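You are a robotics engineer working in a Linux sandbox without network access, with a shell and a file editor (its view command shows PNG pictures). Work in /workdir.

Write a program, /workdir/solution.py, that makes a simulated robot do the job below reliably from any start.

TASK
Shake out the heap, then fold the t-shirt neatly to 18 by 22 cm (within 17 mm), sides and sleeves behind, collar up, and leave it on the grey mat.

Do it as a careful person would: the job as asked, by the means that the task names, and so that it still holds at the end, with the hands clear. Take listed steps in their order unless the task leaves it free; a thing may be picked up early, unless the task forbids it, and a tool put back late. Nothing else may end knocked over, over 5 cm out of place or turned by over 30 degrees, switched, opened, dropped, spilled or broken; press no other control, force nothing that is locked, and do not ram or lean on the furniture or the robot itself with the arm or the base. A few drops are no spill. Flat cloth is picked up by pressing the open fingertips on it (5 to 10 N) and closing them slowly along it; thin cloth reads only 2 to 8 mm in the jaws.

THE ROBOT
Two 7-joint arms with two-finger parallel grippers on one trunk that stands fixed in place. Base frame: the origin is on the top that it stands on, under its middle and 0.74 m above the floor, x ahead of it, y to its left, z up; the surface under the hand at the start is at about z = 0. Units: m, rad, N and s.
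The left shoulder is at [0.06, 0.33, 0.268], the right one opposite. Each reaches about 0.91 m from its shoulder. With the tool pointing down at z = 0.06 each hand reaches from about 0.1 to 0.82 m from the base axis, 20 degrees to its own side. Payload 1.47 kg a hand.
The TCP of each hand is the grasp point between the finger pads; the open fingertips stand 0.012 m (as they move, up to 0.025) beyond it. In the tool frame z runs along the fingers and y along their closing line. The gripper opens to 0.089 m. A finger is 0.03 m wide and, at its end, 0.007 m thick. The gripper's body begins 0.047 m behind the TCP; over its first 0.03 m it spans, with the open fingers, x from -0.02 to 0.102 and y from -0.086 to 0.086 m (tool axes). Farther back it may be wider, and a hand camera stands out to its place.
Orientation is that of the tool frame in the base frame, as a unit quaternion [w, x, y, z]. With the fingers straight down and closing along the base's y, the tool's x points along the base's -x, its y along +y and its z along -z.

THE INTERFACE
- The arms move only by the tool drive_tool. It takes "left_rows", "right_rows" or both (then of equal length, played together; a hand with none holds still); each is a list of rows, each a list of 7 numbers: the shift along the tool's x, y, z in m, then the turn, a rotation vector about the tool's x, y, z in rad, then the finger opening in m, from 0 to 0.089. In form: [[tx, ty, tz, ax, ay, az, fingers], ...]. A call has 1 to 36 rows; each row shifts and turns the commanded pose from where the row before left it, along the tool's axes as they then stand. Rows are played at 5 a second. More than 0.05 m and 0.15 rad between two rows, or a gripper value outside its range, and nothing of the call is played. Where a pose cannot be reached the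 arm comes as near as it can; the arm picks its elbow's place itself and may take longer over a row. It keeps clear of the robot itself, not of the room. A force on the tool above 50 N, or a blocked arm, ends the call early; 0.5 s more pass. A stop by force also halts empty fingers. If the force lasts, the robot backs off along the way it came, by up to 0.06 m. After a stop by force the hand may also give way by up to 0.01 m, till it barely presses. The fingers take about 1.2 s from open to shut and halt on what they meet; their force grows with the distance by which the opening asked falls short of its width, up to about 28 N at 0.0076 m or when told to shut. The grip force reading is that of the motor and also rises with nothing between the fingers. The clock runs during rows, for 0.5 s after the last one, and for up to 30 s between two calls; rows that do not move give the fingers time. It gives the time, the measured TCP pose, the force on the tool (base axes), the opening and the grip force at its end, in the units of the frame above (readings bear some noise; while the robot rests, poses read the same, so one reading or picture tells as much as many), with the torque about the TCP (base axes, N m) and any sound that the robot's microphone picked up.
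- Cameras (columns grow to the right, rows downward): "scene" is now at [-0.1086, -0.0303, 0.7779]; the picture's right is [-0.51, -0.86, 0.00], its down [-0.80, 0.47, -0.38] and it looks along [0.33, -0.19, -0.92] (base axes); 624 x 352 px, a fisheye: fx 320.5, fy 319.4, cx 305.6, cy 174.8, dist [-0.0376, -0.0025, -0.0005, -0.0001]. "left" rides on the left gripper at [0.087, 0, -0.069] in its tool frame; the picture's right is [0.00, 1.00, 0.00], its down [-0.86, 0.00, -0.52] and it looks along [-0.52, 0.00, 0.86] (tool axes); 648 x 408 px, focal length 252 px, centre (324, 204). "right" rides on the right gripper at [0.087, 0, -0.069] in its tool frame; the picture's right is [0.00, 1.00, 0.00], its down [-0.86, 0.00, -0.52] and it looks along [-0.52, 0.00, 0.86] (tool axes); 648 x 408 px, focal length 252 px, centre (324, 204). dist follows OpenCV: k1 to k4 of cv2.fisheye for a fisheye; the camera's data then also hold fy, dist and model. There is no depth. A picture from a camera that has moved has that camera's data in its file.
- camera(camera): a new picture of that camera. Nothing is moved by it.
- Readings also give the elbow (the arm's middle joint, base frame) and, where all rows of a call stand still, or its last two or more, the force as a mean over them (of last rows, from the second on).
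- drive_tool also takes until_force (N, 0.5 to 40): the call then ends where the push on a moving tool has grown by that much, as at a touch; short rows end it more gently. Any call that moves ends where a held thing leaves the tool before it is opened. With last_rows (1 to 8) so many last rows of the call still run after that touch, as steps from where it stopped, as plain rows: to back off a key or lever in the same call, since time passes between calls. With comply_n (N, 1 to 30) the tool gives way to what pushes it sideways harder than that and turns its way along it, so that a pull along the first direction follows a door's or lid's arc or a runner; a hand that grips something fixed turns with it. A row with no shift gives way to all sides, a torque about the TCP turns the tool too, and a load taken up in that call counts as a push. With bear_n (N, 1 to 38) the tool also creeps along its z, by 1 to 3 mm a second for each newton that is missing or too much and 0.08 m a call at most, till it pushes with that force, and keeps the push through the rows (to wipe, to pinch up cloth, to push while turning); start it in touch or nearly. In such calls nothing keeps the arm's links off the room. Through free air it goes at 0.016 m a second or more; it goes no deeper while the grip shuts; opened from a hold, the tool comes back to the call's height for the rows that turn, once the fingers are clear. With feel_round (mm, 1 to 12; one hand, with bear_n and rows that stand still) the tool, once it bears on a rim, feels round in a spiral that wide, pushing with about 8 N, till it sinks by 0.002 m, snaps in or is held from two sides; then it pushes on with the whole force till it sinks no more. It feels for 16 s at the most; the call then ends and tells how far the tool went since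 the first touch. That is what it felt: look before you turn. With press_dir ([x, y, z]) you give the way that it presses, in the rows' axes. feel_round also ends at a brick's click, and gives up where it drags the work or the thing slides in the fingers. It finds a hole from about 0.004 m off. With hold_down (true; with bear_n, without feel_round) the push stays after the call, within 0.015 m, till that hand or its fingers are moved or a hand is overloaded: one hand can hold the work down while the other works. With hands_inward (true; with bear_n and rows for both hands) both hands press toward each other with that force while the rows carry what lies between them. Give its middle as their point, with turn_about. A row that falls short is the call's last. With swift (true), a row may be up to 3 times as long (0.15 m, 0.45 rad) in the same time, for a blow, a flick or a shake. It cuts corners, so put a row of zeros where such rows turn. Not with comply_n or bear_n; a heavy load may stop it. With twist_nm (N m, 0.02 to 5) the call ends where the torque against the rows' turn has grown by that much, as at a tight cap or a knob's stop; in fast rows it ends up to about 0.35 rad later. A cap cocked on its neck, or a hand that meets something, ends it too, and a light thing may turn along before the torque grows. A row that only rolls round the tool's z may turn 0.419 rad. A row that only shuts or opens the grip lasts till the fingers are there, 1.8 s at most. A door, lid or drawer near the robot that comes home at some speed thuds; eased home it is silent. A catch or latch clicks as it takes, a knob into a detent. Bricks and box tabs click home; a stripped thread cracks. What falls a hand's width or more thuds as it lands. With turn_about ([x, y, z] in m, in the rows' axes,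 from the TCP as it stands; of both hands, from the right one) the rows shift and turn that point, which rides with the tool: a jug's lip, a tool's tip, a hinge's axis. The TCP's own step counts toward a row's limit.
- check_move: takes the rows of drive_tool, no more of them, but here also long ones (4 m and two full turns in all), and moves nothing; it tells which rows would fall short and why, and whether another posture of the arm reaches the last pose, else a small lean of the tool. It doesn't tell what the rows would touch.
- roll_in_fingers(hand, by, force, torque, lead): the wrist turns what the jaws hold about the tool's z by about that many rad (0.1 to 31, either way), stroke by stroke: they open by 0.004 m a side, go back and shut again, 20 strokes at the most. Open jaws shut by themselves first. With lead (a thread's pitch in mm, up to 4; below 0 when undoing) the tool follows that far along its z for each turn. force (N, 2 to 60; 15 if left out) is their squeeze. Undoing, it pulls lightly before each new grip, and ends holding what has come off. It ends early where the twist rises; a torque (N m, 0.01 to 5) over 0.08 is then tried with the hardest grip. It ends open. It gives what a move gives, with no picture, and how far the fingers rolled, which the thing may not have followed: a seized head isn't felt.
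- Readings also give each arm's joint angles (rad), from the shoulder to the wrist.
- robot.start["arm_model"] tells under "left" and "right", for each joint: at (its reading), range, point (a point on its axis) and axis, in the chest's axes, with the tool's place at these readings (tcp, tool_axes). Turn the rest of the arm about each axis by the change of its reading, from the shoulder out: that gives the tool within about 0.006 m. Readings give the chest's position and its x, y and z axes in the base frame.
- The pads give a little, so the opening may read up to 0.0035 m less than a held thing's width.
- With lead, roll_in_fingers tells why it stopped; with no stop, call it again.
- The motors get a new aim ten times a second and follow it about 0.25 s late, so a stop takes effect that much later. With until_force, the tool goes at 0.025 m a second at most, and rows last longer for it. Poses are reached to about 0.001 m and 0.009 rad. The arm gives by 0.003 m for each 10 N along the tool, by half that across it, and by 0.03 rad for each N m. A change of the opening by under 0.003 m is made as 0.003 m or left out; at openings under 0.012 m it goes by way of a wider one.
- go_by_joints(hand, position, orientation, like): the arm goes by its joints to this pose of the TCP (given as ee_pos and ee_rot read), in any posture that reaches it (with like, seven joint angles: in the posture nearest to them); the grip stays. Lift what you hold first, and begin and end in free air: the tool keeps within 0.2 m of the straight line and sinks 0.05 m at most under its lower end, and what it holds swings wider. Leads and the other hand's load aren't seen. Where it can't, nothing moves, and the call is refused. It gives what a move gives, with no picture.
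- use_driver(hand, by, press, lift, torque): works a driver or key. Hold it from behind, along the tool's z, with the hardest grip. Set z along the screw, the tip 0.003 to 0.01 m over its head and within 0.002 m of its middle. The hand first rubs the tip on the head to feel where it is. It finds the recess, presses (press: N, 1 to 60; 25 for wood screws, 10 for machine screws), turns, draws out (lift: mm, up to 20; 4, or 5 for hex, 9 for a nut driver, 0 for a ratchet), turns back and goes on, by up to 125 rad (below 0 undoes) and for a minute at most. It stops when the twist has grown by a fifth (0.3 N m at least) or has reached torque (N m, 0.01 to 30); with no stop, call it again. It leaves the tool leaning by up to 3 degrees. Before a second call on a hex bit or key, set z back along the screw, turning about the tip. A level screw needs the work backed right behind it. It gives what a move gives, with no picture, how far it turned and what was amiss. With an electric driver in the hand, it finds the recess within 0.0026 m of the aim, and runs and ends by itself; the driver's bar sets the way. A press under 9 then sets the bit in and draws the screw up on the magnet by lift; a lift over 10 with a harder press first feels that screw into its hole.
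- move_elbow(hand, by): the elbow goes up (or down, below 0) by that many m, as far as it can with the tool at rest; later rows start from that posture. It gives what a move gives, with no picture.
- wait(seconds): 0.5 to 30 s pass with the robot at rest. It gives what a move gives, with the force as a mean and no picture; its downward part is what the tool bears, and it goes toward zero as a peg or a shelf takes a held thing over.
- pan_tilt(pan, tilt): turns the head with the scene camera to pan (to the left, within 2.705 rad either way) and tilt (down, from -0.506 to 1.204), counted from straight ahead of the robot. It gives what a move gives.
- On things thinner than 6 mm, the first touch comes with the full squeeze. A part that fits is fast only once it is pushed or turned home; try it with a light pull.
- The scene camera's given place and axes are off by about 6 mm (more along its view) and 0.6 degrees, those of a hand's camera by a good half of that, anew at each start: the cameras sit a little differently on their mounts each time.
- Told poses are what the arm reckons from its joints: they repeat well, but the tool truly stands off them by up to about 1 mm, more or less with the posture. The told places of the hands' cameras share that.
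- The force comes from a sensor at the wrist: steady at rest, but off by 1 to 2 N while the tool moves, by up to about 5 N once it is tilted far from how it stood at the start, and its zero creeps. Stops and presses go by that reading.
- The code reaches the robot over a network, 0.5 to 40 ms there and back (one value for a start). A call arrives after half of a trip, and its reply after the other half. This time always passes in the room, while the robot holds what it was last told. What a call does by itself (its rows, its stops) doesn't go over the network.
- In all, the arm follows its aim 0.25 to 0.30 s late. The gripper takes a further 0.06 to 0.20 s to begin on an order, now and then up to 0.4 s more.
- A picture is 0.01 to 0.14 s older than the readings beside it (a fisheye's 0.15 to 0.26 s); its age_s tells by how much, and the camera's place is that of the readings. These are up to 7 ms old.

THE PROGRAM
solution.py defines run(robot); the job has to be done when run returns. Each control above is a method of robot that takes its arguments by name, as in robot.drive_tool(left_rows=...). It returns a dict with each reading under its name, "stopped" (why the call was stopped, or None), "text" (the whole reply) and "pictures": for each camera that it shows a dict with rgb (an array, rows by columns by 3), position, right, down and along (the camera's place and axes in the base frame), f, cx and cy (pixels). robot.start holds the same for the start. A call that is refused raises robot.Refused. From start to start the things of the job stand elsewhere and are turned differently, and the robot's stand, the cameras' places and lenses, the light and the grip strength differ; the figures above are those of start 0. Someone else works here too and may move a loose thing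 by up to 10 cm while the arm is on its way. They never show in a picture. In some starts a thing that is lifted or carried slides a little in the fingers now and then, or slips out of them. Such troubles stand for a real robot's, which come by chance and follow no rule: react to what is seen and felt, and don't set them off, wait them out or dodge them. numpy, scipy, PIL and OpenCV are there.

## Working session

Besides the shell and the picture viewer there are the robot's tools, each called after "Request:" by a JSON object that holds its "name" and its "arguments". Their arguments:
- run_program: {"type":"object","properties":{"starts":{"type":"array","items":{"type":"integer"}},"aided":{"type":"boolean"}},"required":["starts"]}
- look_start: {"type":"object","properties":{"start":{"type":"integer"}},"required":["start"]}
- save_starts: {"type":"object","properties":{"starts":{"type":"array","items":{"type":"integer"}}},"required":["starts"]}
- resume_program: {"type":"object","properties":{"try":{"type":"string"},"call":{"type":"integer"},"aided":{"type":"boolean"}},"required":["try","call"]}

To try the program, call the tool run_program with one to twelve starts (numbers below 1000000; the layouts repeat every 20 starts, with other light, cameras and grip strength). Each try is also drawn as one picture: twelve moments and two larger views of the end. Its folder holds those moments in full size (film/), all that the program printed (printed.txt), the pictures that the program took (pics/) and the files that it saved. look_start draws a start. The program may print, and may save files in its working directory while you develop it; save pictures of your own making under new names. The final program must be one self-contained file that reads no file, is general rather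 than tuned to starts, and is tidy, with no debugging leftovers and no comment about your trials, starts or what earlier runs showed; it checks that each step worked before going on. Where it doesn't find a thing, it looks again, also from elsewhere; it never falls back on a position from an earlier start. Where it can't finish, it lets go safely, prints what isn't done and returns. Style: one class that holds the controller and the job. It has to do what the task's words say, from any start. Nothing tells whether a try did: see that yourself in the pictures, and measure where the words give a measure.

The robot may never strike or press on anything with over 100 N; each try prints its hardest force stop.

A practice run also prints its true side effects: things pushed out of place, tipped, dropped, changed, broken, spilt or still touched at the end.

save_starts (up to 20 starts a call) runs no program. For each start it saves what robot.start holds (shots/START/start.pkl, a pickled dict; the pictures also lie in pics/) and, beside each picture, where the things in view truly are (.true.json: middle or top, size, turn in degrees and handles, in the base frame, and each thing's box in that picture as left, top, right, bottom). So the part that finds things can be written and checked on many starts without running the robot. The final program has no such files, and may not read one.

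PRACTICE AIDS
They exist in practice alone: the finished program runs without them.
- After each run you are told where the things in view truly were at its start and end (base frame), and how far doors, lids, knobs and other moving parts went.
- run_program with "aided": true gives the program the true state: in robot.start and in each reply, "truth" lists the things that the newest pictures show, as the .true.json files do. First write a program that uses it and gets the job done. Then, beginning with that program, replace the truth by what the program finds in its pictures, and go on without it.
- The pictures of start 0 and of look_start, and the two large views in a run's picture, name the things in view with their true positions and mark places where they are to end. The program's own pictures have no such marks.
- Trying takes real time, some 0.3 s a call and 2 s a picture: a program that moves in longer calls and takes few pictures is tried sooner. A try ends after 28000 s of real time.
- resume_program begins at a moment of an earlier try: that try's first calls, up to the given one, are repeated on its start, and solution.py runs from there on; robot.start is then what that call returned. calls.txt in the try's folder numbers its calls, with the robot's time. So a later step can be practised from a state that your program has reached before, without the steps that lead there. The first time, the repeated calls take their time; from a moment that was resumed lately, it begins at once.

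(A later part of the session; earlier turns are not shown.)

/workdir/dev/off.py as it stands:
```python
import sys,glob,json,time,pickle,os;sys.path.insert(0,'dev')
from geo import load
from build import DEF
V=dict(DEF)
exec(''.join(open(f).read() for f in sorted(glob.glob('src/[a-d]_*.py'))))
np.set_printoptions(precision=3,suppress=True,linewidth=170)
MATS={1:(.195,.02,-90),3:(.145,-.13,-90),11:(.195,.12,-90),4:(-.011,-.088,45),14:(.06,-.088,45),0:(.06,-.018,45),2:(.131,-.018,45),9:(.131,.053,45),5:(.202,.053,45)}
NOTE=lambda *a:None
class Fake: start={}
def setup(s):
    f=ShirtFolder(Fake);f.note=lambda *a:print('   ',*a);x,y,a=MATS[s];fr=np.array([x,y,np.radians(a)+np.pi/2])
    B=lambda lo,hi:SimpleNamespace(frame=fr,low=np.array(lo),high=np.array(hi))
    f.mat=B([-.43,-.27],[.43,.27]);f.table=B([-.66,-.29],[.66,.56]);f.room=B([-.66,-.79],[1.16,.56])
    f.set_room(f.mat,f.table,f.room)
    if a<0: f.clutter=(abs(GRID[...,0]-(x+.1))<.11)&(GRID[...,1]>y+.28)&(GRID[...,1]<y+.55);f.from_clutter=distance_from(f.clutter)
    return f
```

```bash
cd /workdir; sed -n 331,640p src/c_job.py
```

```text
        _, hand, pose = max(options, key=lambda option: option[0])
        self.opening = {hand: opening for hand in HANDS}
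        self.travel({hand: pose})
        if abs(self.reading[hand + "_opening"] - opening) > 0.005:
            self.move({hand: [pose] * 6})
        return self.view(hand, height)

    def note_clutter(self, view, shirt):
        """Takes note of other things on the table, where the shirt doesn't hide it."""
        colours = against_mat(view)
        if colours:
            seen = view.seen & (inside(self.table, GRID) > 0) & (shirt.outside > 0.004 if shirt else True)
            self.clutter[seen] = opened((colours[0] < -0.35) & seen & (norm(GRID) > 0.1), 4)[seen]
            self.from_clutter = distance_from(self.clutter)

    def places_to_look(self):
        """Where the shirt is expected, then where the head sees it, then all over the table."""
        if self.expected is not None:
            yield self.expected
        self.travel({})
        for view in self.survey():
            view.seen &= inside(self.table, GRID) > -0.1
            shirt = find_shirt(view)
            if shirt:
                yield shirt.middle
        for across in (-0.55, 0.55, 0.0):
            yield np.array([0.35, across])

    def look(self):
        """Finds the shirt and sees all of it from above."""
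        for point in self.places_to_look():
            view = None
            for opening in (WIDE, WIDE, 0.012):
                view = merged(self.look_down(point, opening, 0.005 + 0.004 * len(self.folds)), view)
                view.seen &= inside(self.table, GRID) > -0.2
                shirt = find_shirt(view, self.from_clutter > 0.015)
                self.note_clutter(view, shirt)
                if shirt is None or not len(shirt.cut) and norm(shirt.middle - point) < 0.12:
                    break
                point = 0.65 * shirt.middle + 0.35 * shirt.cut.mean(0) if len(shirt.cut) else shirt.middle
            if shirt:
                self.shirt, self.expected = shirt, shirt.middle
                self.note('look', shirt.middle, shirt.area, len(shirt.print), not len(shirt.cut))
                return shirt
        raise Setback("the shirt is nowhere to be seen")

    def shift_seen(self, hand, point):
        """By how much the cloth round a point lies otherwise under the hand than it did from high above."""
        view = self.view(hand)
        near = (norm(GRID - point) < 0.06) & view.seen
        cells, cloth = GRID[near][::3], view.yellow[near][::3] > 0.28
        shifts = np.mgrid[-8:9, -8:9].reshape(2, -1).T * CELL
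        wrong = ((sample(self.shirt.outside, cells - shifts[:, None]) < 0) != cloth).mean(1)
        best = np.argmin(wrong + 1.5 * norm(shifts))
        self.note('hover', hand, shifts[best], wrong[best], wrong[len(shifts) // 2])
        if wrong[best] > 0.25:
            raise Setback("the shirt no longer lies where it was seen")
        return shifts[best]

    # ------------------------------------------------------------ handling cloth

    def pinch(self, poses):
        """Presses the open fingertips on the cloth at these poses and closes them slowly; a hand that catches
        nothing tries farther in.  Returns for each hand how far from its pose it found the cloth."""
        self.opening.update({hand: V['span'] for hand in poses})
        self.travel({hand: np.r_[pose[:2], HOVER, pose[3:]] for hand, pose in poses.items()})
        shifts = {hand: self.shift_seen(hand, pose[:2]) for hand, pose in poses.items()}
        empty = poses
        for depth in (0, 0.008, 0.016):
            spots = {hand: pose[:2] + shifts[hand] + depth * inward(self.shirt, pose[:2]) for hand, pose in empty.items()}
            self.opening.update({hand: V['span'] for hand in empty})
            self.move({hand: [np.r_[spot, height, poses[hand][3:]] for height in (0.07, TOUCH + 0.006)]
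                       for hand, spot in spots.items()})
            self.opening.update({hand: 0.0 for hand in empty})
            rows = [[0.0] * 6 + [V['span'] * part] for part in V['parts']]
            self.call("drive_tool", **{hand + "_rows": rows for hand in empty}, bear_n=6)
            empty = {hand: pose for hand, pose in empty.items() if not self.holds(hand)}
            if not empty:
                break
            self.note('miss', list(empty))
        self.check_held(poses)
        return shifts

    def holds(self, hand):
        return self.opening[hand] == 0 and self.reading[hand + "_opening"] > 0.0006

    def check_held(self, hands):
        self.note('held', [(hand[0], self.reading[hand + "_opening"], self.position(hand), self.reading[hand + "_ft_force"]) for hand in hands])
        for hand in hands:
            if not self.holds(hand):
                raise Setback(f"the {hand} hand holds no cloth")

    def release(self, hands, onward=(0, 0)):
        """Opens the hands and lifts them, stroking the pinched edge flat on their way."""
        self.opening.update({hand: V['let'] for hand in hands})
        self.move({hand: [self.pose[hand]] * 2 for hand in hands})
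        step = V['stroke'] * np.r_[onward, 0.25 * norm(np.array(onward)), 0, 0, 0]
        ends = {hand: self.pose[hand] + step for hand in hands}
        self.move({hand: [end, np.r_[end[:2], max(HOVER, end[2] + 0.03), end[3:]]] for hand, end in ends.items()})

    def shake(self, hands, stroke):
        jerk = np.r_[stroke, 0, 0, 0]
        self.play({hand: [self.pose[hand] + part * jerk for part in (1, 1, 0, 0) * 2] for hand in hands}, swift=True)
        self.check_held(hands)

    def stretch(self, limit):
        """Draws the hands apart until the cloth between them is taut, and returns their distance."""
        while True:
            line = (self.pose["left"] - self.pose["right"])[:2]
            forces = np.subtract(self.reading["right_ft_force"], self.reading["left_ft_force"])
            pull = forces[:2] @ line / norm(line) / 2
            self.note('stretch', norm(line), pull)
            if pull > 2 or norm(line) > limit:
                return norm(line)
            step = np.r_[line / norm(line) * (0.012 if pull < 0.7 else 0.005), 0, 0, 0, 0]
            self.move({"left": [self.pose["left"] + step], "right": [self.pose["right"] - step]})

    def let_go(self):
        """Lowers whatever the hands hold onto the table, opens them and brings them to rest."""
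        steps = [lambda: self.lower([*filter(self.holds, HANDS)]), lambda: self.release(HANDS), lambda: self.travel({})]
        for step in steps + [lambda hand=hand: self.straighten(hand) for hand in HANDS]:
            try:
                step()
            except Setback as setback:
                print("While letting go:", setback)

    def lower(self, hands):
        if hands and max(self.pose[hand][2] for hand in hands) > HOVER:
            middle = np.mean([self.pose[hand][:2] for hand in hands], 0)
            shifts = np.mgrid[-15:16, -15:16].reshape(2, -1).T * 0.02
            plan = {hand: np.array([np.r_[self.pose[hand][:2] + shift, 0.08, self.pose[hand][3:]] for shift in shifts])
                    for hand in HANDS if self.opening[hand] == 0}
            ground = np.min([self.ground(plan[hand][:, :2]) for hand in hands] + [self.ground(middle + shifts)], 0)
            best = np.argmax(np.minimum(ground, 0.2) + 2 * insisting(self.clearance(plan)) - 0.05 * norm(shifts))
            self.move({hand: [np.r_[poses[best, :2], self.pose[hand][2:]], poses[best]] for hand, poses in plan.items()})
            self.expected = middle + shifts[best]

    # ------------------------------------------------------------ shaking out and laying down

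    def carrying(self, hold, frames, width, start):
        """The hands' paths from the start, by the place for shaking, to a held edge laid down at these frames.

        The cloth trails along the frame's heading; hold.side tells on which side of it the left hand is."""
        profile = lay_profile(hold.depth)
        centres = place(frames, profile[:, :1] * [0, 1])
        heights = np.broadcast_to(profile[:, 1], centres.shape[:-1])
        first = np.mean([pose[:2] for pose in start.values()], 0)
        lift = max(0.2, next(iter(start.values()))[2])
        part = np.linspace(0, 1, 5)[:-1]
        centres = np.concatenate([first + part[:, None] * (centres[..., :1, :] - first), centres], -2)
        heights = np.concatenate([lift + np.sqrt(part) * (heights[..., :1] - lift), heights], -1)
        part = np.r_[part, np.ones(len(profile))]

        def poses(places, yaws):
            return np.concatenate([places, np.stack([heights, yaws, 0 * yaws, 0 * yaws], -1)], -1)

        if len(start) == 1:
            (hand, pose), = start.items()
            return {hand: poses(centres, heading(centres - SHOULDER[hand]) + wrist_angle(hand, pose) * (1 - part))}
        line = (start["left"] - start["right"])[:2]
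        before, after = (wrap(angle - np.pi / 2) for angle in (heading(line), frames[..., 2] - hold.side * np.pi / 2))
        turn = (after - before)[..., None] * part
        half = np.where(part < 1, norm(line), width)[:, None] / 2 * unit(heading(line) + turn)
        return {hand: poses(centres + sign * half, start[hand][3] + turn) for hand, sign in zip(HANDS, (1, -1))}

    def plan_lay(self, hold, width, start):
        """The best frame for laying down what is held, with its worth; None where there is no room."""
        def clearance(frames):
            plan = self.carrying(hold, frames, width, start)
            excess = np.max([abs(wrist_excess(hand, path)).max(-1) for hand, path in plan.items()], 0)
            things = sample(self.from_clutter, place(frames, hold.footprint)).min(-1) - 0.04
            return np.min([self.clearance(plan).min(-1), things, COMFORT * (1 - excess / hold.twist)], 0)

        frame, worth = self.search(hold.footprint, hold.headings, lambda frames: hold.worth(frames) + insisting(clearance(frames)))
        self.note('plan', hold.name, frame, worth, clearance(frame), hold.worth(frame))
        if clearance(frame) > -0.005:
            return SimpleNamespace(hold=hold, start=start, frame=frame, worth=worth)

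    def shake_out(self, lay):
        """Pinches the cloth, lifts it, shakes it out and lays it down as planned."""
        hold, start, frame = lay.hold, lay.start, lay.frame
        self.note(hold.name, start, frame, lay.worth)
        self.hangs.append(hold.name)
        self.laid = None
        self.pinch(start)
        width = norm((start["left"] - start["right"])[:2]) if len(start) == 2 else 0
        self.move({hand: path[:5] for hand, path in self.carrying(hold, frame, width, start).items()})
        self.shake(start, [0, 0, -0.12])
        if len(start) == 2:
            width = self.stretch(hold.width) - 0.012
            start = {hand: self.pose[hand] for hand in HANDS}
            if hold.width - width > 0.06:
                frame = (self.plan_lay(hold, width, start) or lay).frame
            self.move({hand: path[1:5] for hand, path in self.carrying(hold, frame, width, start).items()})
            self.shake(start, [*(0.08 * unit(frame[2])), 0])
            self.call("wait", seconds=V['settle'])
        self.move({hand: path[5:] for hand, path in self.carrying(hold, frame, width, start).items()})
        self.check_held(start)
        self.expected = place(frame, [[0, 0.45 * hold.depth]])[0]
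        self.laid = frame
        self.release(start)

    def best_lay(self, lays):
        return max(filter(None, lays), key=lambda lay: lay.worth, default=None)

    def by_tip(self, shirt, frame, face_up):
        """A plan to shake the cloth out by one corner and to lay it down as a strip.

        Where the shirt's frame is known, that is a corner of the hem, and the strip's ends come to lie
        at the hands that will lay the shirt face down; else it is the corner that hung lowest."""
        options = []
        for tip in find_tips(shirt):
            path = np.array([[*tip.point, height, tip.direction, 0, 0] for height in (TOUCH, HOVER)])
            plan, margin = self.best_grip([path])
            worth = norm(tip.point - shirt.cells.mean(0)) - 0.2 * tip.blunt + min(margin, 0.02)
            worth += self.random.normal(0, 0.005 + 0.03 * self.setbacks)
            headings = (-np.pi, np.pi)
            if frame is not None:
                worth -= 0.5 * local(frame, tip.point)[1]
                headings = np.array([0.55, 2.6]) - np.pi * for_left_hand(frame, face_up, tip.point)
            elif self.laid is not None:
                worth += 0.8 * local(self.laid, tip.point)[1]
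            if margin > -0.005:
                options.append((worth, {hand: path[0] for hand, path in plan.items()}, headings))
        footprint = patch((0, 0.02), (0.3, 0.12), (0.5, 0.06))

        def worth(frames):
            ends = [place_poses(frames, [[0, along, TOUCH, np.pi / 2, 0, 0]]) for along in (0, 0.48)]
            return overall(self.ground(place(frames, footprint)).min(-1), self.grip_margin(ends),
                           COMFORT - 0.05 * norm(place(frames, [[0, 0.25]])[..., 0, :] - MIDDLE))

        for _, start, headings in sorted(options, key=lambda option: -option[0]):
            hold = SimpleNamespace(name="tip", depth=0.46, headings=headings, twist=3, footprint=footprint, worth=worth)
            lay = self.plan_lay(hold, 0, start)
            if lay:
                return lay

    def ends_hold(self, name, sleeve_sides):
        """The hold by a sleeve and the opposite hem corner; the sleeve comes to lie on one of these sides."""
        shoulders = [[[*point, TOUCH, 0, 0, 0]] for point in SHOULDERS]

        def worth(frames):
            yokes = [framed(frames, (-0.135 * side, -0.125), -0.68 * side) for side in sleeve_sides]
            onward = [self.grip_margin([place_poses(yoke, path) for path in shoulders], [HANDS]) for yoke in yokes]
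            ground = self.ground(place(frames, [[-0.25, 0], [0.25, 0], [-0.12, 0.28], [0.12, 0.28]]))
            return overall(ground[..., :2].min(-1), 0.5 * ground[..., 2:].min(-1) + 0.01, np.mean(onward, 0),
                           COMFORT - 0.05 * norm(place(frames, [[0, 0.13]])[..., 0, :] - MIDDLE))

        return SimpleNamespace(name=name, depth=0.3, width=0.52, side=LEFT, headings=(-1.6, 1.6), twist=3,
                               footprint=patch((0, 0.26), (0.3, 0.17)), worth=worth)

    def by_ends(self, shirt, frame, face_up):
        """A plan to shake the cloth out by its two farthest corners, which lays its shoulders open.

        Where the shirt's frame is known, these are on a diagonal, and the plan lays it face down."""
        pairs = []
        for a, b in itertools.permutations(find_tips(shirt), 2):
            line = a.point - b.point
            merit = norm(line) - 0.03 * (a.blunt + b.blunt) + self.random.normal(0, 0.003)
            if frame is None:
                hold, fits = self.ends_hold("ends", (RIGHT, LEFT)), line[1] > 0
            else:
                rise = line @ unit(frame[2])
                hold = self.ends_hold("diagonal", [-np.sign(rise)])
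                fits = abs(rise) > 0.2 and for_left_hand(frame, face_up, a.point) > for_left_hand(frame, face_up, b.point)
            if fits and norm(line) > 0.37:
                pairs.append((merit, a.point, b.point, hold))
        lays, needed = [], -np.inf
        for merit, a, b, hold in sorted(pairs, key=lambda pair: -pair[0]):
            if merit < needed or len(lays) > 4:
                break
            paths = [np.array([[*point, height, heading(a - b), 0, 0] for height in (TOUCH, HOVER)]) for point in (a, b)]
            plan, margin = self.best_grip(paths, [HANDS])
            if margin > -0.005:
                lays.append(self.plan_lay(hold, hold.width, {hand: path[0] for hand, path in plan.items()}))
            if any(lays):
                needed = max(needed, merit - (0 if frame is None else 0.02))
        return self.best_lay(lays)

    def by_shoulders(self, shirt, frame):
        """A plan to shake the shirt out by its shoulders and to lay it, same face up, where it can be folded."""
        points = [(across, along + np.clip(top_edge(shirt, frame, across) - along - 0.003, -0.012, 0.006))
                  for across, along in SHOULDERS]
        paths = [np.array([[*on_cloth(shirt, point), height, frame[2] - np.pi / 2, 0, 0] for height in (TOUCH, HOVER)])
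                 for point in place(frame, points)]
        depth = SHOULDERS[0, 1] - V['lost']
        footprint = patch((-0.04, 0.1), (0.04, 0.25), (0.14, 0.2), (depth, 0.16))
        sleeves = np.array([[across, along] for across in (-0.21, 0.21) for along in np.arange(0, depth, 0.05)])

        def worth(frames):
            passing = (norm(place(frames, sleeves)[..., None, :] - POSTS[:2, :2]) - POSTS[:2, 2]).min((-1, -2))
            return self.prospect(framed(frames, (0, depth), np.pi), []) + np.minimum(passing, 0)

        hold = SimpleNamespace(name="shoulders", depth=depth, width=V['sh_width'], side=RIGHT, headings=(1.55, 4.75), twist=0.5,
                               footprint=footprint, worth=worth)
        lays = []
        for plan, margin in sorted(self.grips(paths, [HANDS]), key=lambda grip: -grip[1]):
            if margin > -0.005 and not any(lay and lay.worth > -0.005 for lay in lays):
                lays.append(self.plan_lay(hold, hold.width, {hand: path[0] for hand, path in plan.items()}))
        lay = self.best_lay(lays)
        if lay and max(self.fold_margin(framed(lay.frame, (0, depth), np.pi), side) for side in (RIGHT, LEFT)) > 0:
            return lay
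```

```bash
cd /workdir; cat src/d_fold.py; cat dev/hook.py
```

```text
    # ------------------------------------------------------------ folding

    def fold_margin(self, frames, fold):
        """The clearance for a fold of a shirt at these frames; for the last fold also its margin on the mat."""
        margin = self.grip_margin([place_poses(frames, path) for path in usual_paths(fold)])
        if fold == HALF:
            margin = np.minimum(margin, inside(self.mat, place(frames, PACKAGE)).min(-1) - 0.012)
        return margin

    def prospect(self, frames, folds):
        """How good these frames are for the folds still to be made: best for all of them, else for the next one."""
        margins = [self.fold_margin(frames, fold) for fold in FOLDS if fold not in folds]
        ground = self.ground(place(frames, outline(folds))).min(-1) + 0.02
        every = overall(*margins, ground)
        first = np.minimum(np.max(margins[:-1] or margins, 0), ground)
        return np.where(every > 0.003, every, np.minimum(first, 0.02) + 0.1 * every - 0.02)

    def carry(self, paths, onward, step=0.03):
        """Pinches the cloth at the first poses of the paths, takes it through the others and lets it go."""
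        plan, margin = self.best_grip(paths)
        self.note('carry', {hand: path[[0, -1]] for hand, path in plan.items()}, margin)
        if margin < -0.012:
            return False
        shifts = self.pinch({hand: path[0] for hand, path in plan.items()})
        self.snap('pinched', *plan)
        self.move({hand: path[1:] + np.r_[shifts[hand], 0, 0, 0, 0] for hand, path in plan.items()}, step)
        self.check_held(plan)
        self.snap('carried', *plan)
        try:
            self.release(plan, onward)
        except Setback:
            self.let_go()
        return True

    def fold_side(self, side):
        """Folds one side with its sleeve onto the back."""
        shirt, frame = self.shirt, self.frame
        line = side_edge(shirt, frame, -side) + side * (WIDTH + V['wider']) if self.folds else side * (WIDTH + V['wider']) / 2
        cells = local(frame, shirt.cells)
        sleeve = cells[cells[:, 1] > 0.2]
        cuff = sleeve[side * sleeve[:, 0] > (side * sleeve[:, 0]).max() - 0.018].mean(0)
        hem = edge_from(shirt, frame, (0, hem_edge(shirt, frame) + V['hem_along']), [side, 0]) - [side * V['inset'], 0]
        self.note('side', side, line, cuff, hem)
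        paths = side_paths(side, line, [cuff, hem], 9)
        return self.carry([place_poses(frame, path) for path in paths], turned(frame, [[-side, 0]])[0])

    def fold_in_half(self):
        """Folds the shoulders over onto the hem."""
        shirt, frame = self.shirt, self.frame
        middle = (side_edge(shirt, frame, LEFT) + side_edge(shirt, frame, RIGHT)) / 2
        points = [(across, top_edge(shirt, frame, across) - V['top_in']) for across in middle + V['top_x'] * np.array([1, -1])]
        self.note('half', np.array(points), hem_edge(shirt, frame))
        paths = half_paths(points, hem_edge(shirt, frame), 13)
        return self.carry([place_poses(frame, path) for path in paths], -unit(frame[2]), V['top_step'])

    def drag(self):
        """Pulls the partly folded shirt by one of its edges to where the next folds can be made."""
        shirt, frame = self.shirt, self.frame
        corners = [side * (0.068 if side in self.folds else 0.135) for side in (RIGHT, LEFT)]
        edges = [([(across, 0.1) for across in corners], [0, -1]), ([(across, 0.33) for across in corners], [0, 1])]
        edges += [([(0, 0.05), (0, 0.36)], [side, 0]) for side in self.folds]
        options = []
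        for starts, outward in edges:
            points = [edge_from(shirt, frame, start, outward) - V['drag_in'] * np.array(outward) for start in starts]
            direction = heading(turned(frame, [outward])[0])
            length, veer, turn = self.random.uniform([0.02, -1, -1], [0.2, 1, 1], (900 if outward[0] else 300, 3)).T
            veer, turn = (0.6 * veer, turn) if outward[0] else (0.3 * veer, 0.4 * turn)
            part = np.array([0, 0.1, 0.55, 1])[:, None, None]
            middles = np.r_[place(frame, [[0, 0.21]])[0], frame[2]] + part * length[:, None] * np.c_[unit(direction + veer), 3.5 * turn]
            frames = framed(np.swapaxes(middles, 0, 1), (0, -0.21), 0)
            poses = place_poses(frames, [[*point, TOUCH, heading(np.array(outward)), 0, 0] for point in points])
            poses[:, 1:, :, 2] += V['drag_up']
            worth = self.prospect(frames[:, -1], self.folds) - 0.03 * length - 0.001 * (abs(veer) + abs(turn))
            worth += insisting(self.grip_margin([poses[:, :, 0], poses[:, :, 1]]) + 0.005)
            best = np.argmax(worth)
            options.append((worth[best], frames[best, -1], [poses[best, :, 0], poses[best, :, 1]], direction))
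        self.note('drags', [(round(option[0], 3), option[1]) for option in options])
        worth, goal, paths, direction = max(options, key=lambda option: option[0])
        if worth < -0.036 or not self.carry(paths, (0, 0), 0.015):
            return False
        self.frame = goal
        return True

    def fold_on(self):
        """Makes the next fold, or room for it, and tells whether it could."""
        sides = [side for side in (RIGHT, LEFT) if side not in self.folds]
        margins = {fold: self.fold_margin(self.frame, fold) for fold in sides or [HALF]}
        fold = max(margins, key=margins.get)
        self.note('margins', {fold: round(float(self.fold_margin(self.frame, fold)), 3) for fold in FOLDS})
        if margins[fold] > 0.012 * self.setbacks - 0.01 and (self.fold_side(fold) if sides else self.fold_in_half()):
            self.folds.append(fold)
        elif not (self.folds and self.drag()):
            return False
        self.expected = place(self.frame, [[0, CREASE - LENGTH / 2 if HALF in self.folds else 0.21]])[0]
        return True

    def faults(self, shirt):
        """What keeps the folded shirt from being as asked."""
        sides = np.sort(cv2.minAreaRect(np.float32(shirt.edge))[1])
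        width, length = sides - 0.004    # the rounded rim shows beyond the cloth's middle layer
        self.note('final', *sides, shirt.area / sides.prod(), len(shirt.print), inside(self.mat, shirt.edge).min())
        self.snap('final')
        checks = {f"it measures {100 * width:.1f} by {100 * length:.1f} cm":
                  max(abs(width - WIDTH), abs(length - LENGTH)) < TOLERANCE - 0.004,
                  "its layers lie askew": shirt.area > 0.89 * sides.prod(),
                  "its front isn't up": len(shirt.print) > 200,
                  "it isn't wholly on the mat": inside(self.mat, shirt.edge).min() > 0}
        return [fault for fault, passed in checks.items() if not passed]

    # ------------------------------------------------------------ the job

    def set_room(self, mat, table, room):
        """Takes note of the surroundings, and of how far each elbow may swing back for each bearing of its hand."""
        self.mat, self.table, self.room = mat, table, room
        back, out = np.arange(0.01, 0.145, 0.01)[:, None, None], unit(BEARINGS)
        for hand in HANDS:
            self.elbow_room[hand] = 0.01 * (elbow_margin(room, SHOULDER[hand] - back * out, out) > 0.03).sum(0)

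    def get_ready(self):
        """Brings the arms to rest and maps the table."""
        for hand in sorted(HANDS, key=lambda hand: -norm(self.position(hand)[:2] - REST["left"][:2] * [1, 0])):
            self.straighten(hand)
        views = self.survey()
        self.set_room(*map_table(views))
        for view in views:
            view.seen &= inside(self.table, GRID) > 0
        heap = max(filter(None, map(find_shirt, views)), key=lambda shirt: shirt.area, default=None)
        self.expected = heap and heap.middle
        view = self.look_down(MIDDLE, height=0.0)
        self.note_clutter(view, find_shirt(view))
        self.note('map', self.mat, self.table, self.room, self.expected)

    def in_a_row(self, name):
        """How often the shirt has just been hung in this way."""
        return len(list(itertools.takewhile(name.__eq__, reversed(self.hangs))))

    def lies_flat(self, shirt, frame):
        """Whether an open shirt lies smooth, with its collar and sleeves spread."""
        collars, sleeves = np.transpose([spread(shirt, frame, side) for side in (RIGHT, LEFT)])
        self.note('spread', collars, sleeves, top_edge(shirt, frame, 0) - hem_edge(shirt, frame))
        reach = max(V['sleeve'] - V['ease'] * self.hangs.count("shoulders"), 0.2)
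        return misfit(shirt, frame, pattern()) < V['flat'] and collars.min() > V['collar'] and sleeves.min() > reach

    def spread_out(self, shirt):
        """Starts to fold a shirt that lies open and face down, and else shakes it out once more."""
        face_up = len(shirt.print) > 60
        frame, part = locate(shirt, face_up)
        face_up |= part == "hem"    # the yoke is then folded over and may hide the print
        self.frame = frame
        if part == "all" and not face_up and self.setbacks < 3 and self.lies_flat(shirt, frame) and self.fold_on():
            return
        lay = None
        if self.setbacks < 2 and (len(self.hangs) < 10 or "tip" in self.hangs[-10:]):
            if part and not face_up and self.in_a_row("shoulders") < V['relays']:
                lay = self.by_shoulders(shirt, frame)
            if self.in_a_row("diagonal" if part else "ends") < (2 if shirt.area > 0.075 else 1):
                lay = lay or self.by_ends(shirt, frame, face_up)
        lay = lay or self.by_tip(shirt, frame, face_up)
        if not lay:
            raise Setback("the hands can't get at the shirt")
        self.shake_out(lay)

    def next_step(self):
        """Does what the shirt's present state calls for, and tells whether the job is done."""
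        shirt = self.look()
        if HALF in self.folds:
            faults = self.faults(shirt)
            if not faults and V['once']:
                return True
            print("Folding anew:", "; ".join(faults))
        elif self.folds and self.setbacks < 3:
            self.frame, error = fit_pattern(shirt, pattern(self.folds), self.frame[2] + np.arange(-0.5, 0.6, 0.1))
            self.note('refit', self.frame, error, [side_edge(shirt, self.frame, side) for side in self.folds])
            if error < V['folded'] and self.fold_on():
                return False
        if self.folds:
            self.folds, self.hangs, self.laid = [], [], None
        self.spread_out(shirt)
        return False

    def run(self):
        for _ in range(V['rounds']):
            try:
                if self.table is None:
                    self.get_ready()
                if self.next_step():
                    self.travel({})
                    return
                self.setbacks = 0
            except Setback as setback:
                print("Starting over:", setback)
                self.note('setback', setback)
                self.setbacks += 1
                self.let_go()
        self.let_go()
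        print("Not done: the shirt isn't folded as asked.")


def run(robot):
    ShirtFolder(robot).run()


# ---- dev hook
import time as _time
np.set_printoptions(precision=3, suppress=True, linewidth=250)
_log = []; _trace = []
def _note(self, *a):
    line = 't%.1f r%.0f p%d ' % (self.reading['time'], _time.time() - _t0, self.pics) + ' '.join(
        ('%.4f' % x if isinstance(x, float) else str(x).replace('\n', '')) for x in a)
    if a[0] == 'look' and self.truth:
        line += ' TRUTH ' + str(self.truth)
    _log.append(line)
    open('log.txt', 'w').write('\n'.join(_log) + '\n')
def _snap(self, name, *hands):
    if V['snaps']:
        for camera in hands or ['scene']:
            self.call('camera', camera=camera)
        self.note('snap', name)
_call = ShirtFolder.call
def _call2(self, control, **k):
    if self.reading['time'] > V['limit']:
        self.note('LIMIT'); raise SystemExit
    try:
        r = _call(self, control, **k)
    finally:
        R = self.reading
        if control != 'camera':
            _trace.append('t%.1f %s n%d ' % (R['time'], control, len(k.get('left_rows') or k.get('right_rows') or [])) + ' | '.join(
                '%s %s el %s q %s f %s' % (h[0], np.array(R[h + '_ee_pos']), np.array(R[h + '_elbow']), np.round(R[h + '_joint angles'], 2), np.array(R[h + '_ft_force']))
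                for h in HANDS if h + '_rows' in k or k.get('hand') == h) + ' :: ' + ' '.join(x for x in R.get('text', '').split('\n') if not x.startswith(('left_', 'right_', 'time', 'chest', 'head')))[:400])
            open('trace.txt', 'w').write('\n'.join(_trace) + '\n')
    self.pics += len(r.get('pictures') or {})
    for t in r.get('truth') or []:
        if 'shirt' in t['name']:
            self.truth = {k: v for k, v in t.items() if k not in ('name', 'box')}
    return r
ShirtFolder.note, ShirtFolder.snap, ShirtFolder.call, ShirtFolder.pics, ShirtFolder.truth = _note, _snap, _call2, 0, None
_t0 = _time.time()
def run(robot):
    key = tuple(np.round(robot.start['pictures']['scene']['position'], 4).tolist()) if robot.start.get('pictures') else None
    V.update(VARIANTS.get(key, {}))
    job = ShirtFolder(robot)
    globals()['NOTE'] = job.note
    job.note('V', VARIANTS.get(key))
    try:
        job.run()
    except SystemExit:
        pass
    except Exception:
        import traceback
        job.note('EXC', traceback.format_exc()); print('EXC')
    job.note('end')
    print(_log[-2][:80] if len(_log) > 1 else '', _log[-1])
```

```bash
cd /workdir; cat dev/dr3.py; echo ------; cat dev/el2.py; echo -----; cat dev/sim.py; echo ----; cat dev/seq.py; echo ---; cat dev/lk2.py
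```

```text
import sys;B=sys.argv[1:];exec(open('dev/off.py').read());import re
R=[]
for f in sum([sorted(glob.glob(f'runs/{b}_*/trace.txt')) for b in B],[]):
    last={}
    for l in open(f):
        for k in re.finditer(r'\b([lr]) \[([^\]]*)\] el \[([^\]]*)\] q \[([^\]]*)\] f \[([^\]]*)\]',l):
            h={'l':'left','r':'right'}[k[1]];p,e,q,F=(np.array(k[i].split(),float) for i in(2,3,4,5));b=heading(p[:2]-SHOULDER[h]);sg=-1 if h=='left' else 1
            d=(e[:2]-SHOULDER[h])@unit(b+np.pi/2);t=float(l.split()[0][1:]);o=(e[:2]-SHOULDER[h])@unit(b)
            if h in last and l.split()[1]=='drive_tool':
                b0,q0=last[h];lag=b-sg*q0[0];lag0=b0-sg*q0[0];pred=(.052-o)*np.sin(lag)
                R.append((d-pred,f[5:-10],t,h[0],l.split()[2],d,pred,lag0,lag,b-sg*q[0],b,norm(p[:2]-SHOULDER[h]),p[2],o))
            last[h]=b,q
X=[r for r in R if r[-1]<-.04];print(len(R),len(X),np.quantile([r[0] for r in X],[.005,.05,.5,.95,.995]))
X=[r for r in X if abs(r[5])>abs(r[6]) or r[5]*r[6]<0];X.sort(key=lambda r:-abs(r[0]))
for r in X[:int(os.environ.get('N',30))]:print('x %.3f %s t%.1f %s %s drift %.3f pred %.3f lag0 %.2f lag %.2f true %.2f bear %.2f r,z %.2f,%.2f out %.3f'%r)
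------
import sys;B=sys.argv[1:];exec(open('dev/off.py').read());import re
def mat(s):
    if s%20==0:return np.array([.06,-.018]),np.pi/4
    for f in sorted(glob.glob(f'shots/{s%20}/pics/*.true.json')):
        for t in json.load(open(f))['things']:
            if 'mat' in t['name']:return np.array(t['top'][:2]),np.radians(t['yaw'])
R=[]
for f in sum([sorted(glob.glob(f'runs/{b}_*/trace.txt')) for b in B],[]):
    m=[l for l in open(f.replace('trace','log')) if ' map ' in l]
    if not m:continue
    s=int(re.search(r'start(\d+)',f)[1]);c,a=mat(s);fr=np.r_[c,a+np.pi/2]
    v=[np.array(x.split(','),float) for x in re.findall(r'array\(\[(.*?)\]',m[0])]
    P=local(fr,place(v[6],[v[7],v[8]]));T=local(fr,place(v[3],[v[4],v[5]]))
    if os.environ.get('M'):print(s,c,np.degrees(a),'room',P.min(0),P.max(0),'table',T.min(0),T.max(0))
    room=SimpleNamespace(frame=fr,low=np.array([-.66,-.8]),high=np.array([1.16,.56]))
    for l in open(f):
        for k in re.finditer(r'\b([lr]) \[([^\]]*)\] el \[([^\]]*)\] q \[([^\]]*)\] f \[([^\]]*)\]',l):
            h={'l':'left','r':'right'}[k[1]];p,e,q,F=(np.array(k[i].split(),float) for i in(2,3,4,5));b=heading(p[:2]-SHOULDER[h])
            d=inside(room,e[:2]);g=np.array([inside(room,e[:2]+s) for s in 1e-3*np.eye(2)])-d
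            R.append((d,np.degrees(wrap(heading(-g)-b)),h[0],f[5:-10],l.split()[0],l.split()[1],(e[:2]-SHOULDER[h])@unit(b),(e[:2]-SHOULDER[h])@unit(b+np.pi/2),p,q,'BLOCK' if 'blocked' in l else ''))
R.sort(key=lambda r:r[0])
for r in R[:int(os.environ.get('N',30))]:print('d %.3f dir %4.0f %s %s %s %s out %.3f aside %.3f %s %s %s'%r)
-----
exec(open('dev/mock.py').read().split("def poly_view")[0])
def draw(P,m=None,val=1):
    m=np.zeros(GRID.shape[:2],np.uint8) if m is None else m
    return cv2.fillPoly(m,[np.int32((P-GRID_CORNER)/CELL+.5)[:,::-1]],val)
FISH=np.array([[-.05,.25],[.05,.25],[.05,.3],[-.05,.3]])
print0=print
def print(*a,**k):
    if not str(a[0]).startswith(('Start','Fold')):print0(*a,**k)
def trial(layout,seed,verbose=False):
    f=setup(layout);R=f.robot=Robot();f.reading=R.start;f.snap=lambda *a:None;rng=np.random.default_rng(seed);f.random=np.random.default_rng(seed)
    S=SimpleNamespace(kind='strip',frame=None,up=False,hidden=False,folds=[]);log=[];worst=[1]
    def note(*a):
        if verbose and a[0] not in('held','hover','stretch','look'):print('  t%.1f'%f.reading['time'],*[str(x).replace('\n','') for x in a])
        if a[0]=='travel':worst[0]=min(worst[0],a[1])
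        if a[0]=='setback':log.append('SETBACK')
    f.note=note;f.note_clutter=lambda *a:None
    heap=place(f.mat.frame,[[.5 if MATS[layout][2]<0 else -.5,.12]])[0]
    if MATS[layout][2]>0: heap=place(f.mat.frame,[[.12,.5]])[0] if 0 else np.array(MATS[layout][:2])+.5*unit(np.pi/4)+.0*unit(3*np.pi/4)
    S.poly=heap+np.array([[.12,0],[.03,.07],[-.08,.08],[-.1,-.05],[.02,-.08]]);f.expected=heap
    def view(*a):
        if S.kind=='strip':m=draw(S.poly)
        elif S.kind=='pack':m=draw(place(S.frame,PACKAGE))
        else:
            P=outline(S.folds)
            if S.kind=='tri':P=P[2:]*[S.k,1]
            if S.kind=='tri':P=np.vstack([P[2:],[[.19,.26]]*np.array([S.k,1])])
            m=draw(place(S.frame,P))
        red=np.zeros(m.shape,np.float32)
        if S.kind=='pack':red-=2*draw(place(S.frame,FISH-[0,.11]))
        elif S.kind!='strip' and S.up and not S.hidden:red-=2*draw(place(S.frame,FISH))
        return SimpleNamespace(yellow=np.float32(m),red=red,light=red*0,seen=red<1)
    f.view=view
    so,ca=f.shake_out,f.carry
    def jit(fr,s=1):return fr+rng.normal(0,1,3)*[.008,.008,.03]*np.array(s)
    def shake_out(lay):
        so(lay);n=lay.hold.name;L=lay.frame
        if n=='tip':
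            if S.kind=='strip':S.tipside=rng.choice([1,-1]);S.tipsl=rng.choice([1,-1])
            else:
                e=local(S.frame,next(iter(lay.start.values()))[:2]);S.tipside=np.sign(e[0])*(-1 if S.up else 1);S.tipsl=1 if e[1]>.2 else -1
            S.kind='strip';S.poly=place(jit(L,2),[[0,0],[.08,.3],[0,.47],[-.08,.35]])
        elif n in('ends','diagonal'):
            if S.kind=='strip':
                tl=1 if norm(lay.start['left'][:2]-S.poly[0])<norm(lay.start['right'][:2]-S.poly[0]) else -1
                S.up=bool(tl*S.tipside>0);k=-tl*S.tipsl
            else:
                e=local(S.frame,np.array([lay.start[h][:2] for h in HANDS]));left=np.sign(e[0,1]-e[1,1]);s=np.sign(e[e[:,1].argmax(),0])
                k=lay.hold.side*left;S.up^=(k!=s)
            S.hidden=rng.random()<.2;S.kind='tri';S.k=k;S.frame=jit(framed(L,(-.135*k,-.125),-.68*k))
        else:S.kind='flat';S.hidden=False;S.frame=jit(framed(L,(0,lay.hold.depth),np.pi))
        S.folds=[];log.append('%s%d%s'%(n[:2],np.degrees(wrap(L[2]+np.pi*(n=='shoulders'))),'U' if S.up and n!='tip' else ''))
    f.shake_out=shake_out
    fs,fh,dr=f.fold_side,f.fold_in_half,f.drag
    def fold_side(s):
        ok=fs(s);log.append('side%d'%s+'!'*(not ok))
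        if ok:S.folds.append(s);S.frame=jit(S.frame,.5)
        return ok
    def half():
        ok=fh();log.append('half'+'!'*(not ok))
        if ok:S.kind='pack'
        return ok
    def drag():
        a=f.frame;ok=dr();d=local(a,framed(f.frame,(0,.21),0)[:2])-[0,.21];log.append('drag(%d,%d,%d)'%(*(100*d),np.degrees(f.frame[2]-a[2]))+'!'*(not ok))
        if ok:S.frame=jit(f.frame,.7)
        return ok
    f.fold_side,f.fold_in_half,f.drag=fold_side,half,drag
    f.get_ready=lambda:None;t=time.time();V['rounds']=14;f.run()
    print(layout,seed,'%ds/%ds'%(R.t,time.time()-t),'travel %.3f'%worst[0],' '.join(log),flush=True)
if __name__=='__main__':
    for l in sys.argv[1].split(','):
        for s in sys.argv[2].split(','):trial(int(l),int(s),len(sys.argv)>3)
----
import sys,re,glob,numpy as np
for d in sorted(glob.glob(f'runs/{sys.argv[1]}_start*'),key=lambda d:int(d.split('start')[1])):
    out=[];up=''
    for l in open(d+'/log.txt'):
        p=l.split()
        if len(p)<4:continue
        k=p[3];t=float(p[0][1:]) if p[0][0]=='t' and p[0][1].isdigit() else 0
        if k=='whole':err=float(p[-2]);out.append('[%d%s%s'%(t,'U' if p[-1]=='True' else '',' w%.0f'%(err*1e4) if err<.009 else ''))
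        elif k=='yoke':out[-1]+=' y%.0f'%(float(p[-1])*1e4)
        elif k=='spread':v=[float(x) for x in re.findall(r'-?\d+\.\d*',l.split('spread')[1])];out[-1]+=' c%.0f,%.0f s%.0f,%.0f'%tuple(1000*np.array(v[:4]))
        elif k in('tip','ends','diagonal','shoulders'):out[-1]+=']' if out[-1][0]=='[' else '';out.append(k[:2]+'%d'%np.degrees((float(re.findall(r'-?\d+\.\d*',l.split('}')[1])[2])+np.pi*(1+(k=='shoulders')))%(2*np.pi)-np.pi))
        elif k=='miss':out.append('miss'+p[4][2])
        elif k=='hem':out[-1]+=' H' if float(p[-1])<.0045 else ''
        elif k=='side':out.append('SIDE'+p[4])
        elif k=='half':out.append('HALF')
        elif k=='drags':out.append('DRAG')
        elif k=='refit':out.append('r%.0f'%(1e4*float(re.search(r'\] ([\d.]+)',l)[1])))
        elif k=='final':out.append('FINAL(%d: %s)'%(t,' '.join(p[4:])))
        elif k=='setback':out.append('!(%s)'%' '.join(p[4:])[:45])
        elif k=='EXC':out.append('EXC')
    print(d.split('start')[1],':',' '.join(out))
---
# lk2.py cols res run:tmin-tmax ...  every look, wrapped
import sys;B=sys.argv[1:];sys.argv=sys.argv[:1]
exec(open('dev/lk.py').read().split("if __name__")[0])
cols,res=int(B[0]),float(B[1]);ims=[]
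for a in B[2:]:
    a=a.split(':');r='runs/'+a[0].replace('_','_start');lo,hi=map(float,a[1].split('-')) if len(a)>1 else (0,1e9)
    L=open(r+'/log.txt').read().split('\n');F=sorted(f for f in glob.glob(r+'/pics/*.png') if '/000_' not in f)
    for i,l in enumerate(L):
        m=re.match(r't(\S+) r\d+ p(\d+) look \[(.*?)\] (\S+) (\d+)',l)
        if not m or not lo<=float(m[1])<=hi:continue
        p=load(F[int(m[2])-1]);c=np.array(m[3].split(),float);im=crop(p,c,.3,res);act=''
        for l2 in L[i+1:]:
            w=l2.split()
            if len(w)<4:continue
            if w[3]=='look':break
            if w[3]=='yoke':act+='y%.1f '%(float(w[-1])*1e3)
            if w[3] in('tip','ends','diagonal','shoulders','setback','side','half','drags'):act+=w[3][:4]+' '
            if w[3] in('tip','ends','diagonal','shoulders','carry'):
                for q in re.findall(r"'(?:left|right)': array\(\[\[?(.*?)\]",l2):
                    q=np.array(q.split(','),float);cv2.circle(im,tuple(np.int32((c+.3-q[:2])/res)[::-1].tolist()),4,(0,0,255),1)
        cv2.putText(im,'%s t%d'%(r.split('start')[1],float(m[1])),(3,14),0,.5,(0,255,0),1);cv2.putText(im,act,(3,im.shape[0]-5),0,.45,(255,255,255),1);ims.append(im)
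while len(ims)%cols:ims.append(ims[0]*0)
cv2.imwrite('pics/s.png',np.vstack([np.hstack(ims[j:j+cols]) for j in range(0,len(ims),cols)]))
```

```bash
cd /workdir; python3 dev/seq.py 032; grep -n "t8[5-9]\.\|t9[0-9]\." runs/032_start125/trace.txt | cut -c1-420
```

```text
110 : [20 y84] ti-140 [48U y50] en-10 [89U w89 H] di-8 [122 y37] sh46 [182 w30 c24,19 s250,248 SIDE1 r35 DRAG r27 SIDE-1 r24 HALF FINAL(279: 0.1862 0.2325 0.9304 864 0.0733)
112 : [20 y84] ti28 [48 y41] en-1 [85 H] di0 [123 y35] sh16 missr [166 w45 c8,8 s217,214] sh15 [202 w48 c6,-3 s242,213] sh14 [238 w36 c9,14 s245,244 SIDE-1 r38 SIDE1 r37 HALF FINAL(315: 0.1823 0.2142 0.9226 834 0.0497)
113 : [20 y84] ti-140 [47 y57] en-7 [81U H] di-8 [114 w85 y24] sh53 [176 w31 c18,22 s242,242 SIDE1 r31 DRAG r27 SIDE-1 r24 DRAG r35 HALF missr FINAL(300: 0.1852 0.2336 0.9025 37 0.0394) [300 y73] ti-143 !(stopped in row 4 (right hand): the held thing) [334 y69] ti-140 [369U y55] en-7 [405U y68] ti-139 [438U y51] en0 [482 y35] di-7 [522 y40] sh53
115 : [20 y84] ti57 [52U y65] en-8 [86U w80 y30] ti50 [122U y66] en-9 [160 y33] sh52 [219 w31 c24,20 s207,246] sh52 [274 w36 c18,20 s241,235 SIDE1 r46 DRAG r37 SIDE-1 r26 DRAG r26 HALF missr FINAL(385: 0.1918 0.2210 0.9200 854 0.0269)
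116 : [20 y85] ti-141 [48 y59] en-16 [87U H] di-16 [128 w82 y24] sh36 [194 w20 c17,20 s244,246 SIDE1 r32 DRAG r25 SIDE-1 r42 HALF FINAL(297: 0.1792 0.2021 0.9208 762 0.0960) [297U y78] ti33 !(stopped in row 4 (right hand): the held thing) [330U y77] ti-146 [358 y58] ti31 [392 y50] en-17 [426 w81 y20] sh39 missr [493 w47 c10,11 s228,252 SIDE1 r44 SIDE-1 r37 DRAG r39 HALF
117 : [20 y85] ti-149 [46 y66] en-11 [81U w75 H] di-12 [118 w86 y36] sh48 [177 w28 c23,17 s246,245 SIDE1 r58 DRAG r49 SIDE-1 r33 DRAG r30 HALF FINAL(297: 0.1910 0.2221 0.9096 773 0.0515)
118 : [20 y85] ti-142 [46U y53] en-10 [80U H] di-10 [113 y33] sh46 [172 w30 c21,23 s166,238] sh46 [226 w38 c18,22 s203,243] sh52 [281 w33 c21,20 s204,245] di-10 [317 y30] sh50 [378 w69 c18,22 s247,168] sh47 [432 w32 c23,19 s244,224 SIDE1 r36 DRAG r31 SIDE-1 r29 DRAG r28 HALF FINAL(545: 0.1858 0.2263 0.8998 851 0.0390)
119 : [24 y83] ti31 [56 y34] en0 [98U y35] ti157 [126 y60] en3 [168 w83 y25] sh10 [210 w21 c22,17 s245,220] sh-14 [248 w30 c15,14 s212,223] sh-16 [285 w34 c14,14 s211,224 SIDE-1 r33 SIDE1 r29 HALF FINAL(359: 0.1947 0.2318 0.9311 885 0.0380)
121 : [22 y84] ti30 [54 y44] en2 [93U w89 y33] ti31 [119U y58] en6 [165U y69] en14 [217 y30] sh11 [253 w77 c21,17 s206,201] sh9 [288 w80 H] di3 [332 w77 y51] en15 [376 y68] en15 [408 y70] ti29 [436 y72] en2 [480 y68] ti29 [511 y67] en13 [559 y66] ti30
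123 : [24 y84] ti27 [59U y49] en8 [101 H] di5 [135 w85 y19] sh-8 missl [188U H] ti44 [218U y61] en11 [266U w85 y63] en-1 [305U y65] ti77 [336 y56] en9 [375U y41] ti27 [414 y52] en5 !(stopped in row 4 (left hand): the held thing ) [459 y53] ti-129 [492 y64] en6 [539U y58] ti-119
124 : [20 y85] ti48 [47U y65] en-8 [79U w88 y34] ti48 [113U y68] en-9 [150 w87 y34] sh52 [204 w28 c21,19 s246,211] sh52 [259 w36 c19,18 s236,251 SIDE1 r40 DRAG r30 SIDE-1 r33 DRAG r46 HALF FINAL(377: 0.1910 0.2267 0.9118 850 0.0217)
125 : [20 y84] ti-145 [47U y41] en-13 [86U H] di-11 !(stopped in row 11 (left hand): the arm was bl) [105U H] di-12 [139 y39] sh47 [201 w24 c20,20 s248,248 SIDE1 r29 DRAG r26 SIDE-1 r23 HALF missr FINAL(303: 0.1798 0.2326 0.9335 600 0.0740)
33:t86.2 drive_tool n12 l [0.471 0.351 0.299] el [0.046 0.349 0.565] q [ 0.26 -0.23 -0.28  2.07 -0.06  1.3   0.01] f [-0.1  0.1  0.2] | r [0.323 0.098 0.519] el [ 0.08  -0.3    0.563] q [ 1.1  -0.05 -0.08  1.37 -0.01  1.49  0.  ] f [-0.1  0.1 -0.6] :: left joints allow a turn about the tool's z of: [3.142, -3.142] right joints allow a turn about the tool's z of: [2.967, -2.967]
34:t91.6 drive_tool n11 l [0.283 0.397 0.134] el [-0.094  0.385  0.516] q [ 0.19 -0.74 -0.5   2.86 -0.36  1.08 -1.03] f [-0.2  0.   0. ] | r [ 0.454 -0.014  0.154] el [ 0.131 -0.253  0.547] q [ 0.98  0.19 -0.33  2.05  0.1   0.88 -1.32] f [ 0.  -0.4 -0.5] :: left joints allow a turn about the tool's z of: [2.793, -5.585] right joints allow a turn about the tool's z of: [4.887, -1.745] the left forearm leant on somethi
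35:t92.9 drive_tool n2 l [0.283 0.397 0.134] el [-0.094  0.385  0.516] q [ 0.19 -0.74 -0.5   2.86 -0.36  1.08 -1.03] f [-0.2 -0.1  0. ] | r [ 0.455 -0.014  0.154] el [ 0.131 -0.253  0.547] q [ 0.98  0.19 -0.33  2.05  0.1   0.88 -1.32] f [ 0.1 -0.3 -0.6] :: left joints allow a turn about the tool's z of: [2.793, -5.585] right joints allow a turn about the tool's z of: [4.887, -1.745] hardest press of base, trunk or ar
36:t94.2 go_by_joints n0 l [0.283 0.397 0.134] el [-0.073  0.295  0.532] q [-0.26 -0.66 -0.02  2.88 -0.02  1.03 -1.32] f [0.  0.  0.1] :: hardest press of base, trunk or arm so far: 68 N stops so far: 1
37:t95.2 drive_tool n2 l [0.282 0.397 0.163] el [-0.078  0.295  0.529] q [-0.26 -0.68 -0.03  2.79 -0.02  1.16 -1.32] f [-0.1  0.   0.1] | r [ 0.454 -0.013  0.184] el [ 0.125 -0.263  0.551] q [ 0.98  0.14 -0.32  2.01  0.08  0.96 -1.31] f [ 0.1 -0.3  0.2] :: left joints allow a turn about the tool's z of: [2.967, -5.585] right joints allow a turn about the tool's z of: [4.363, -1.745] hardest press of base, trunk or ar
38:t98.7 drive_tool n15 l [0.471 0.35  0.298] el [0.048 0.309 0.565] q [-0.37 -0.23  0.28  2.07  0.07  1.3  -0.11] f [ 0.4 -0.2 -0.4] | r [ 0.471 -0.35   0.3  ] el [ 0.045 -0.375  0.562] q [ 0.6  -0.28 -0.57  2.07 -0.16  1.31  0.08] f [ 0.3  0.2 -0.3] :: left joints allow a turn about the tool's z of: [2.967, -4.014] right joints allow a turn about the tool's z of: [2.967, -4.014] hardest press of base, trunk or arm 
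39:t99.9 go_by_joints n0 l [0.47 0.35 0.3 ] el [0.043 0.331 0.565] q [-0.02 -0.23 -0.02  2.08 -0.    1.29 -0.04] f [-0.3  0.   0. ] :: hardest press of base, trunk or arm so far: 68 N stops so far: 1
```

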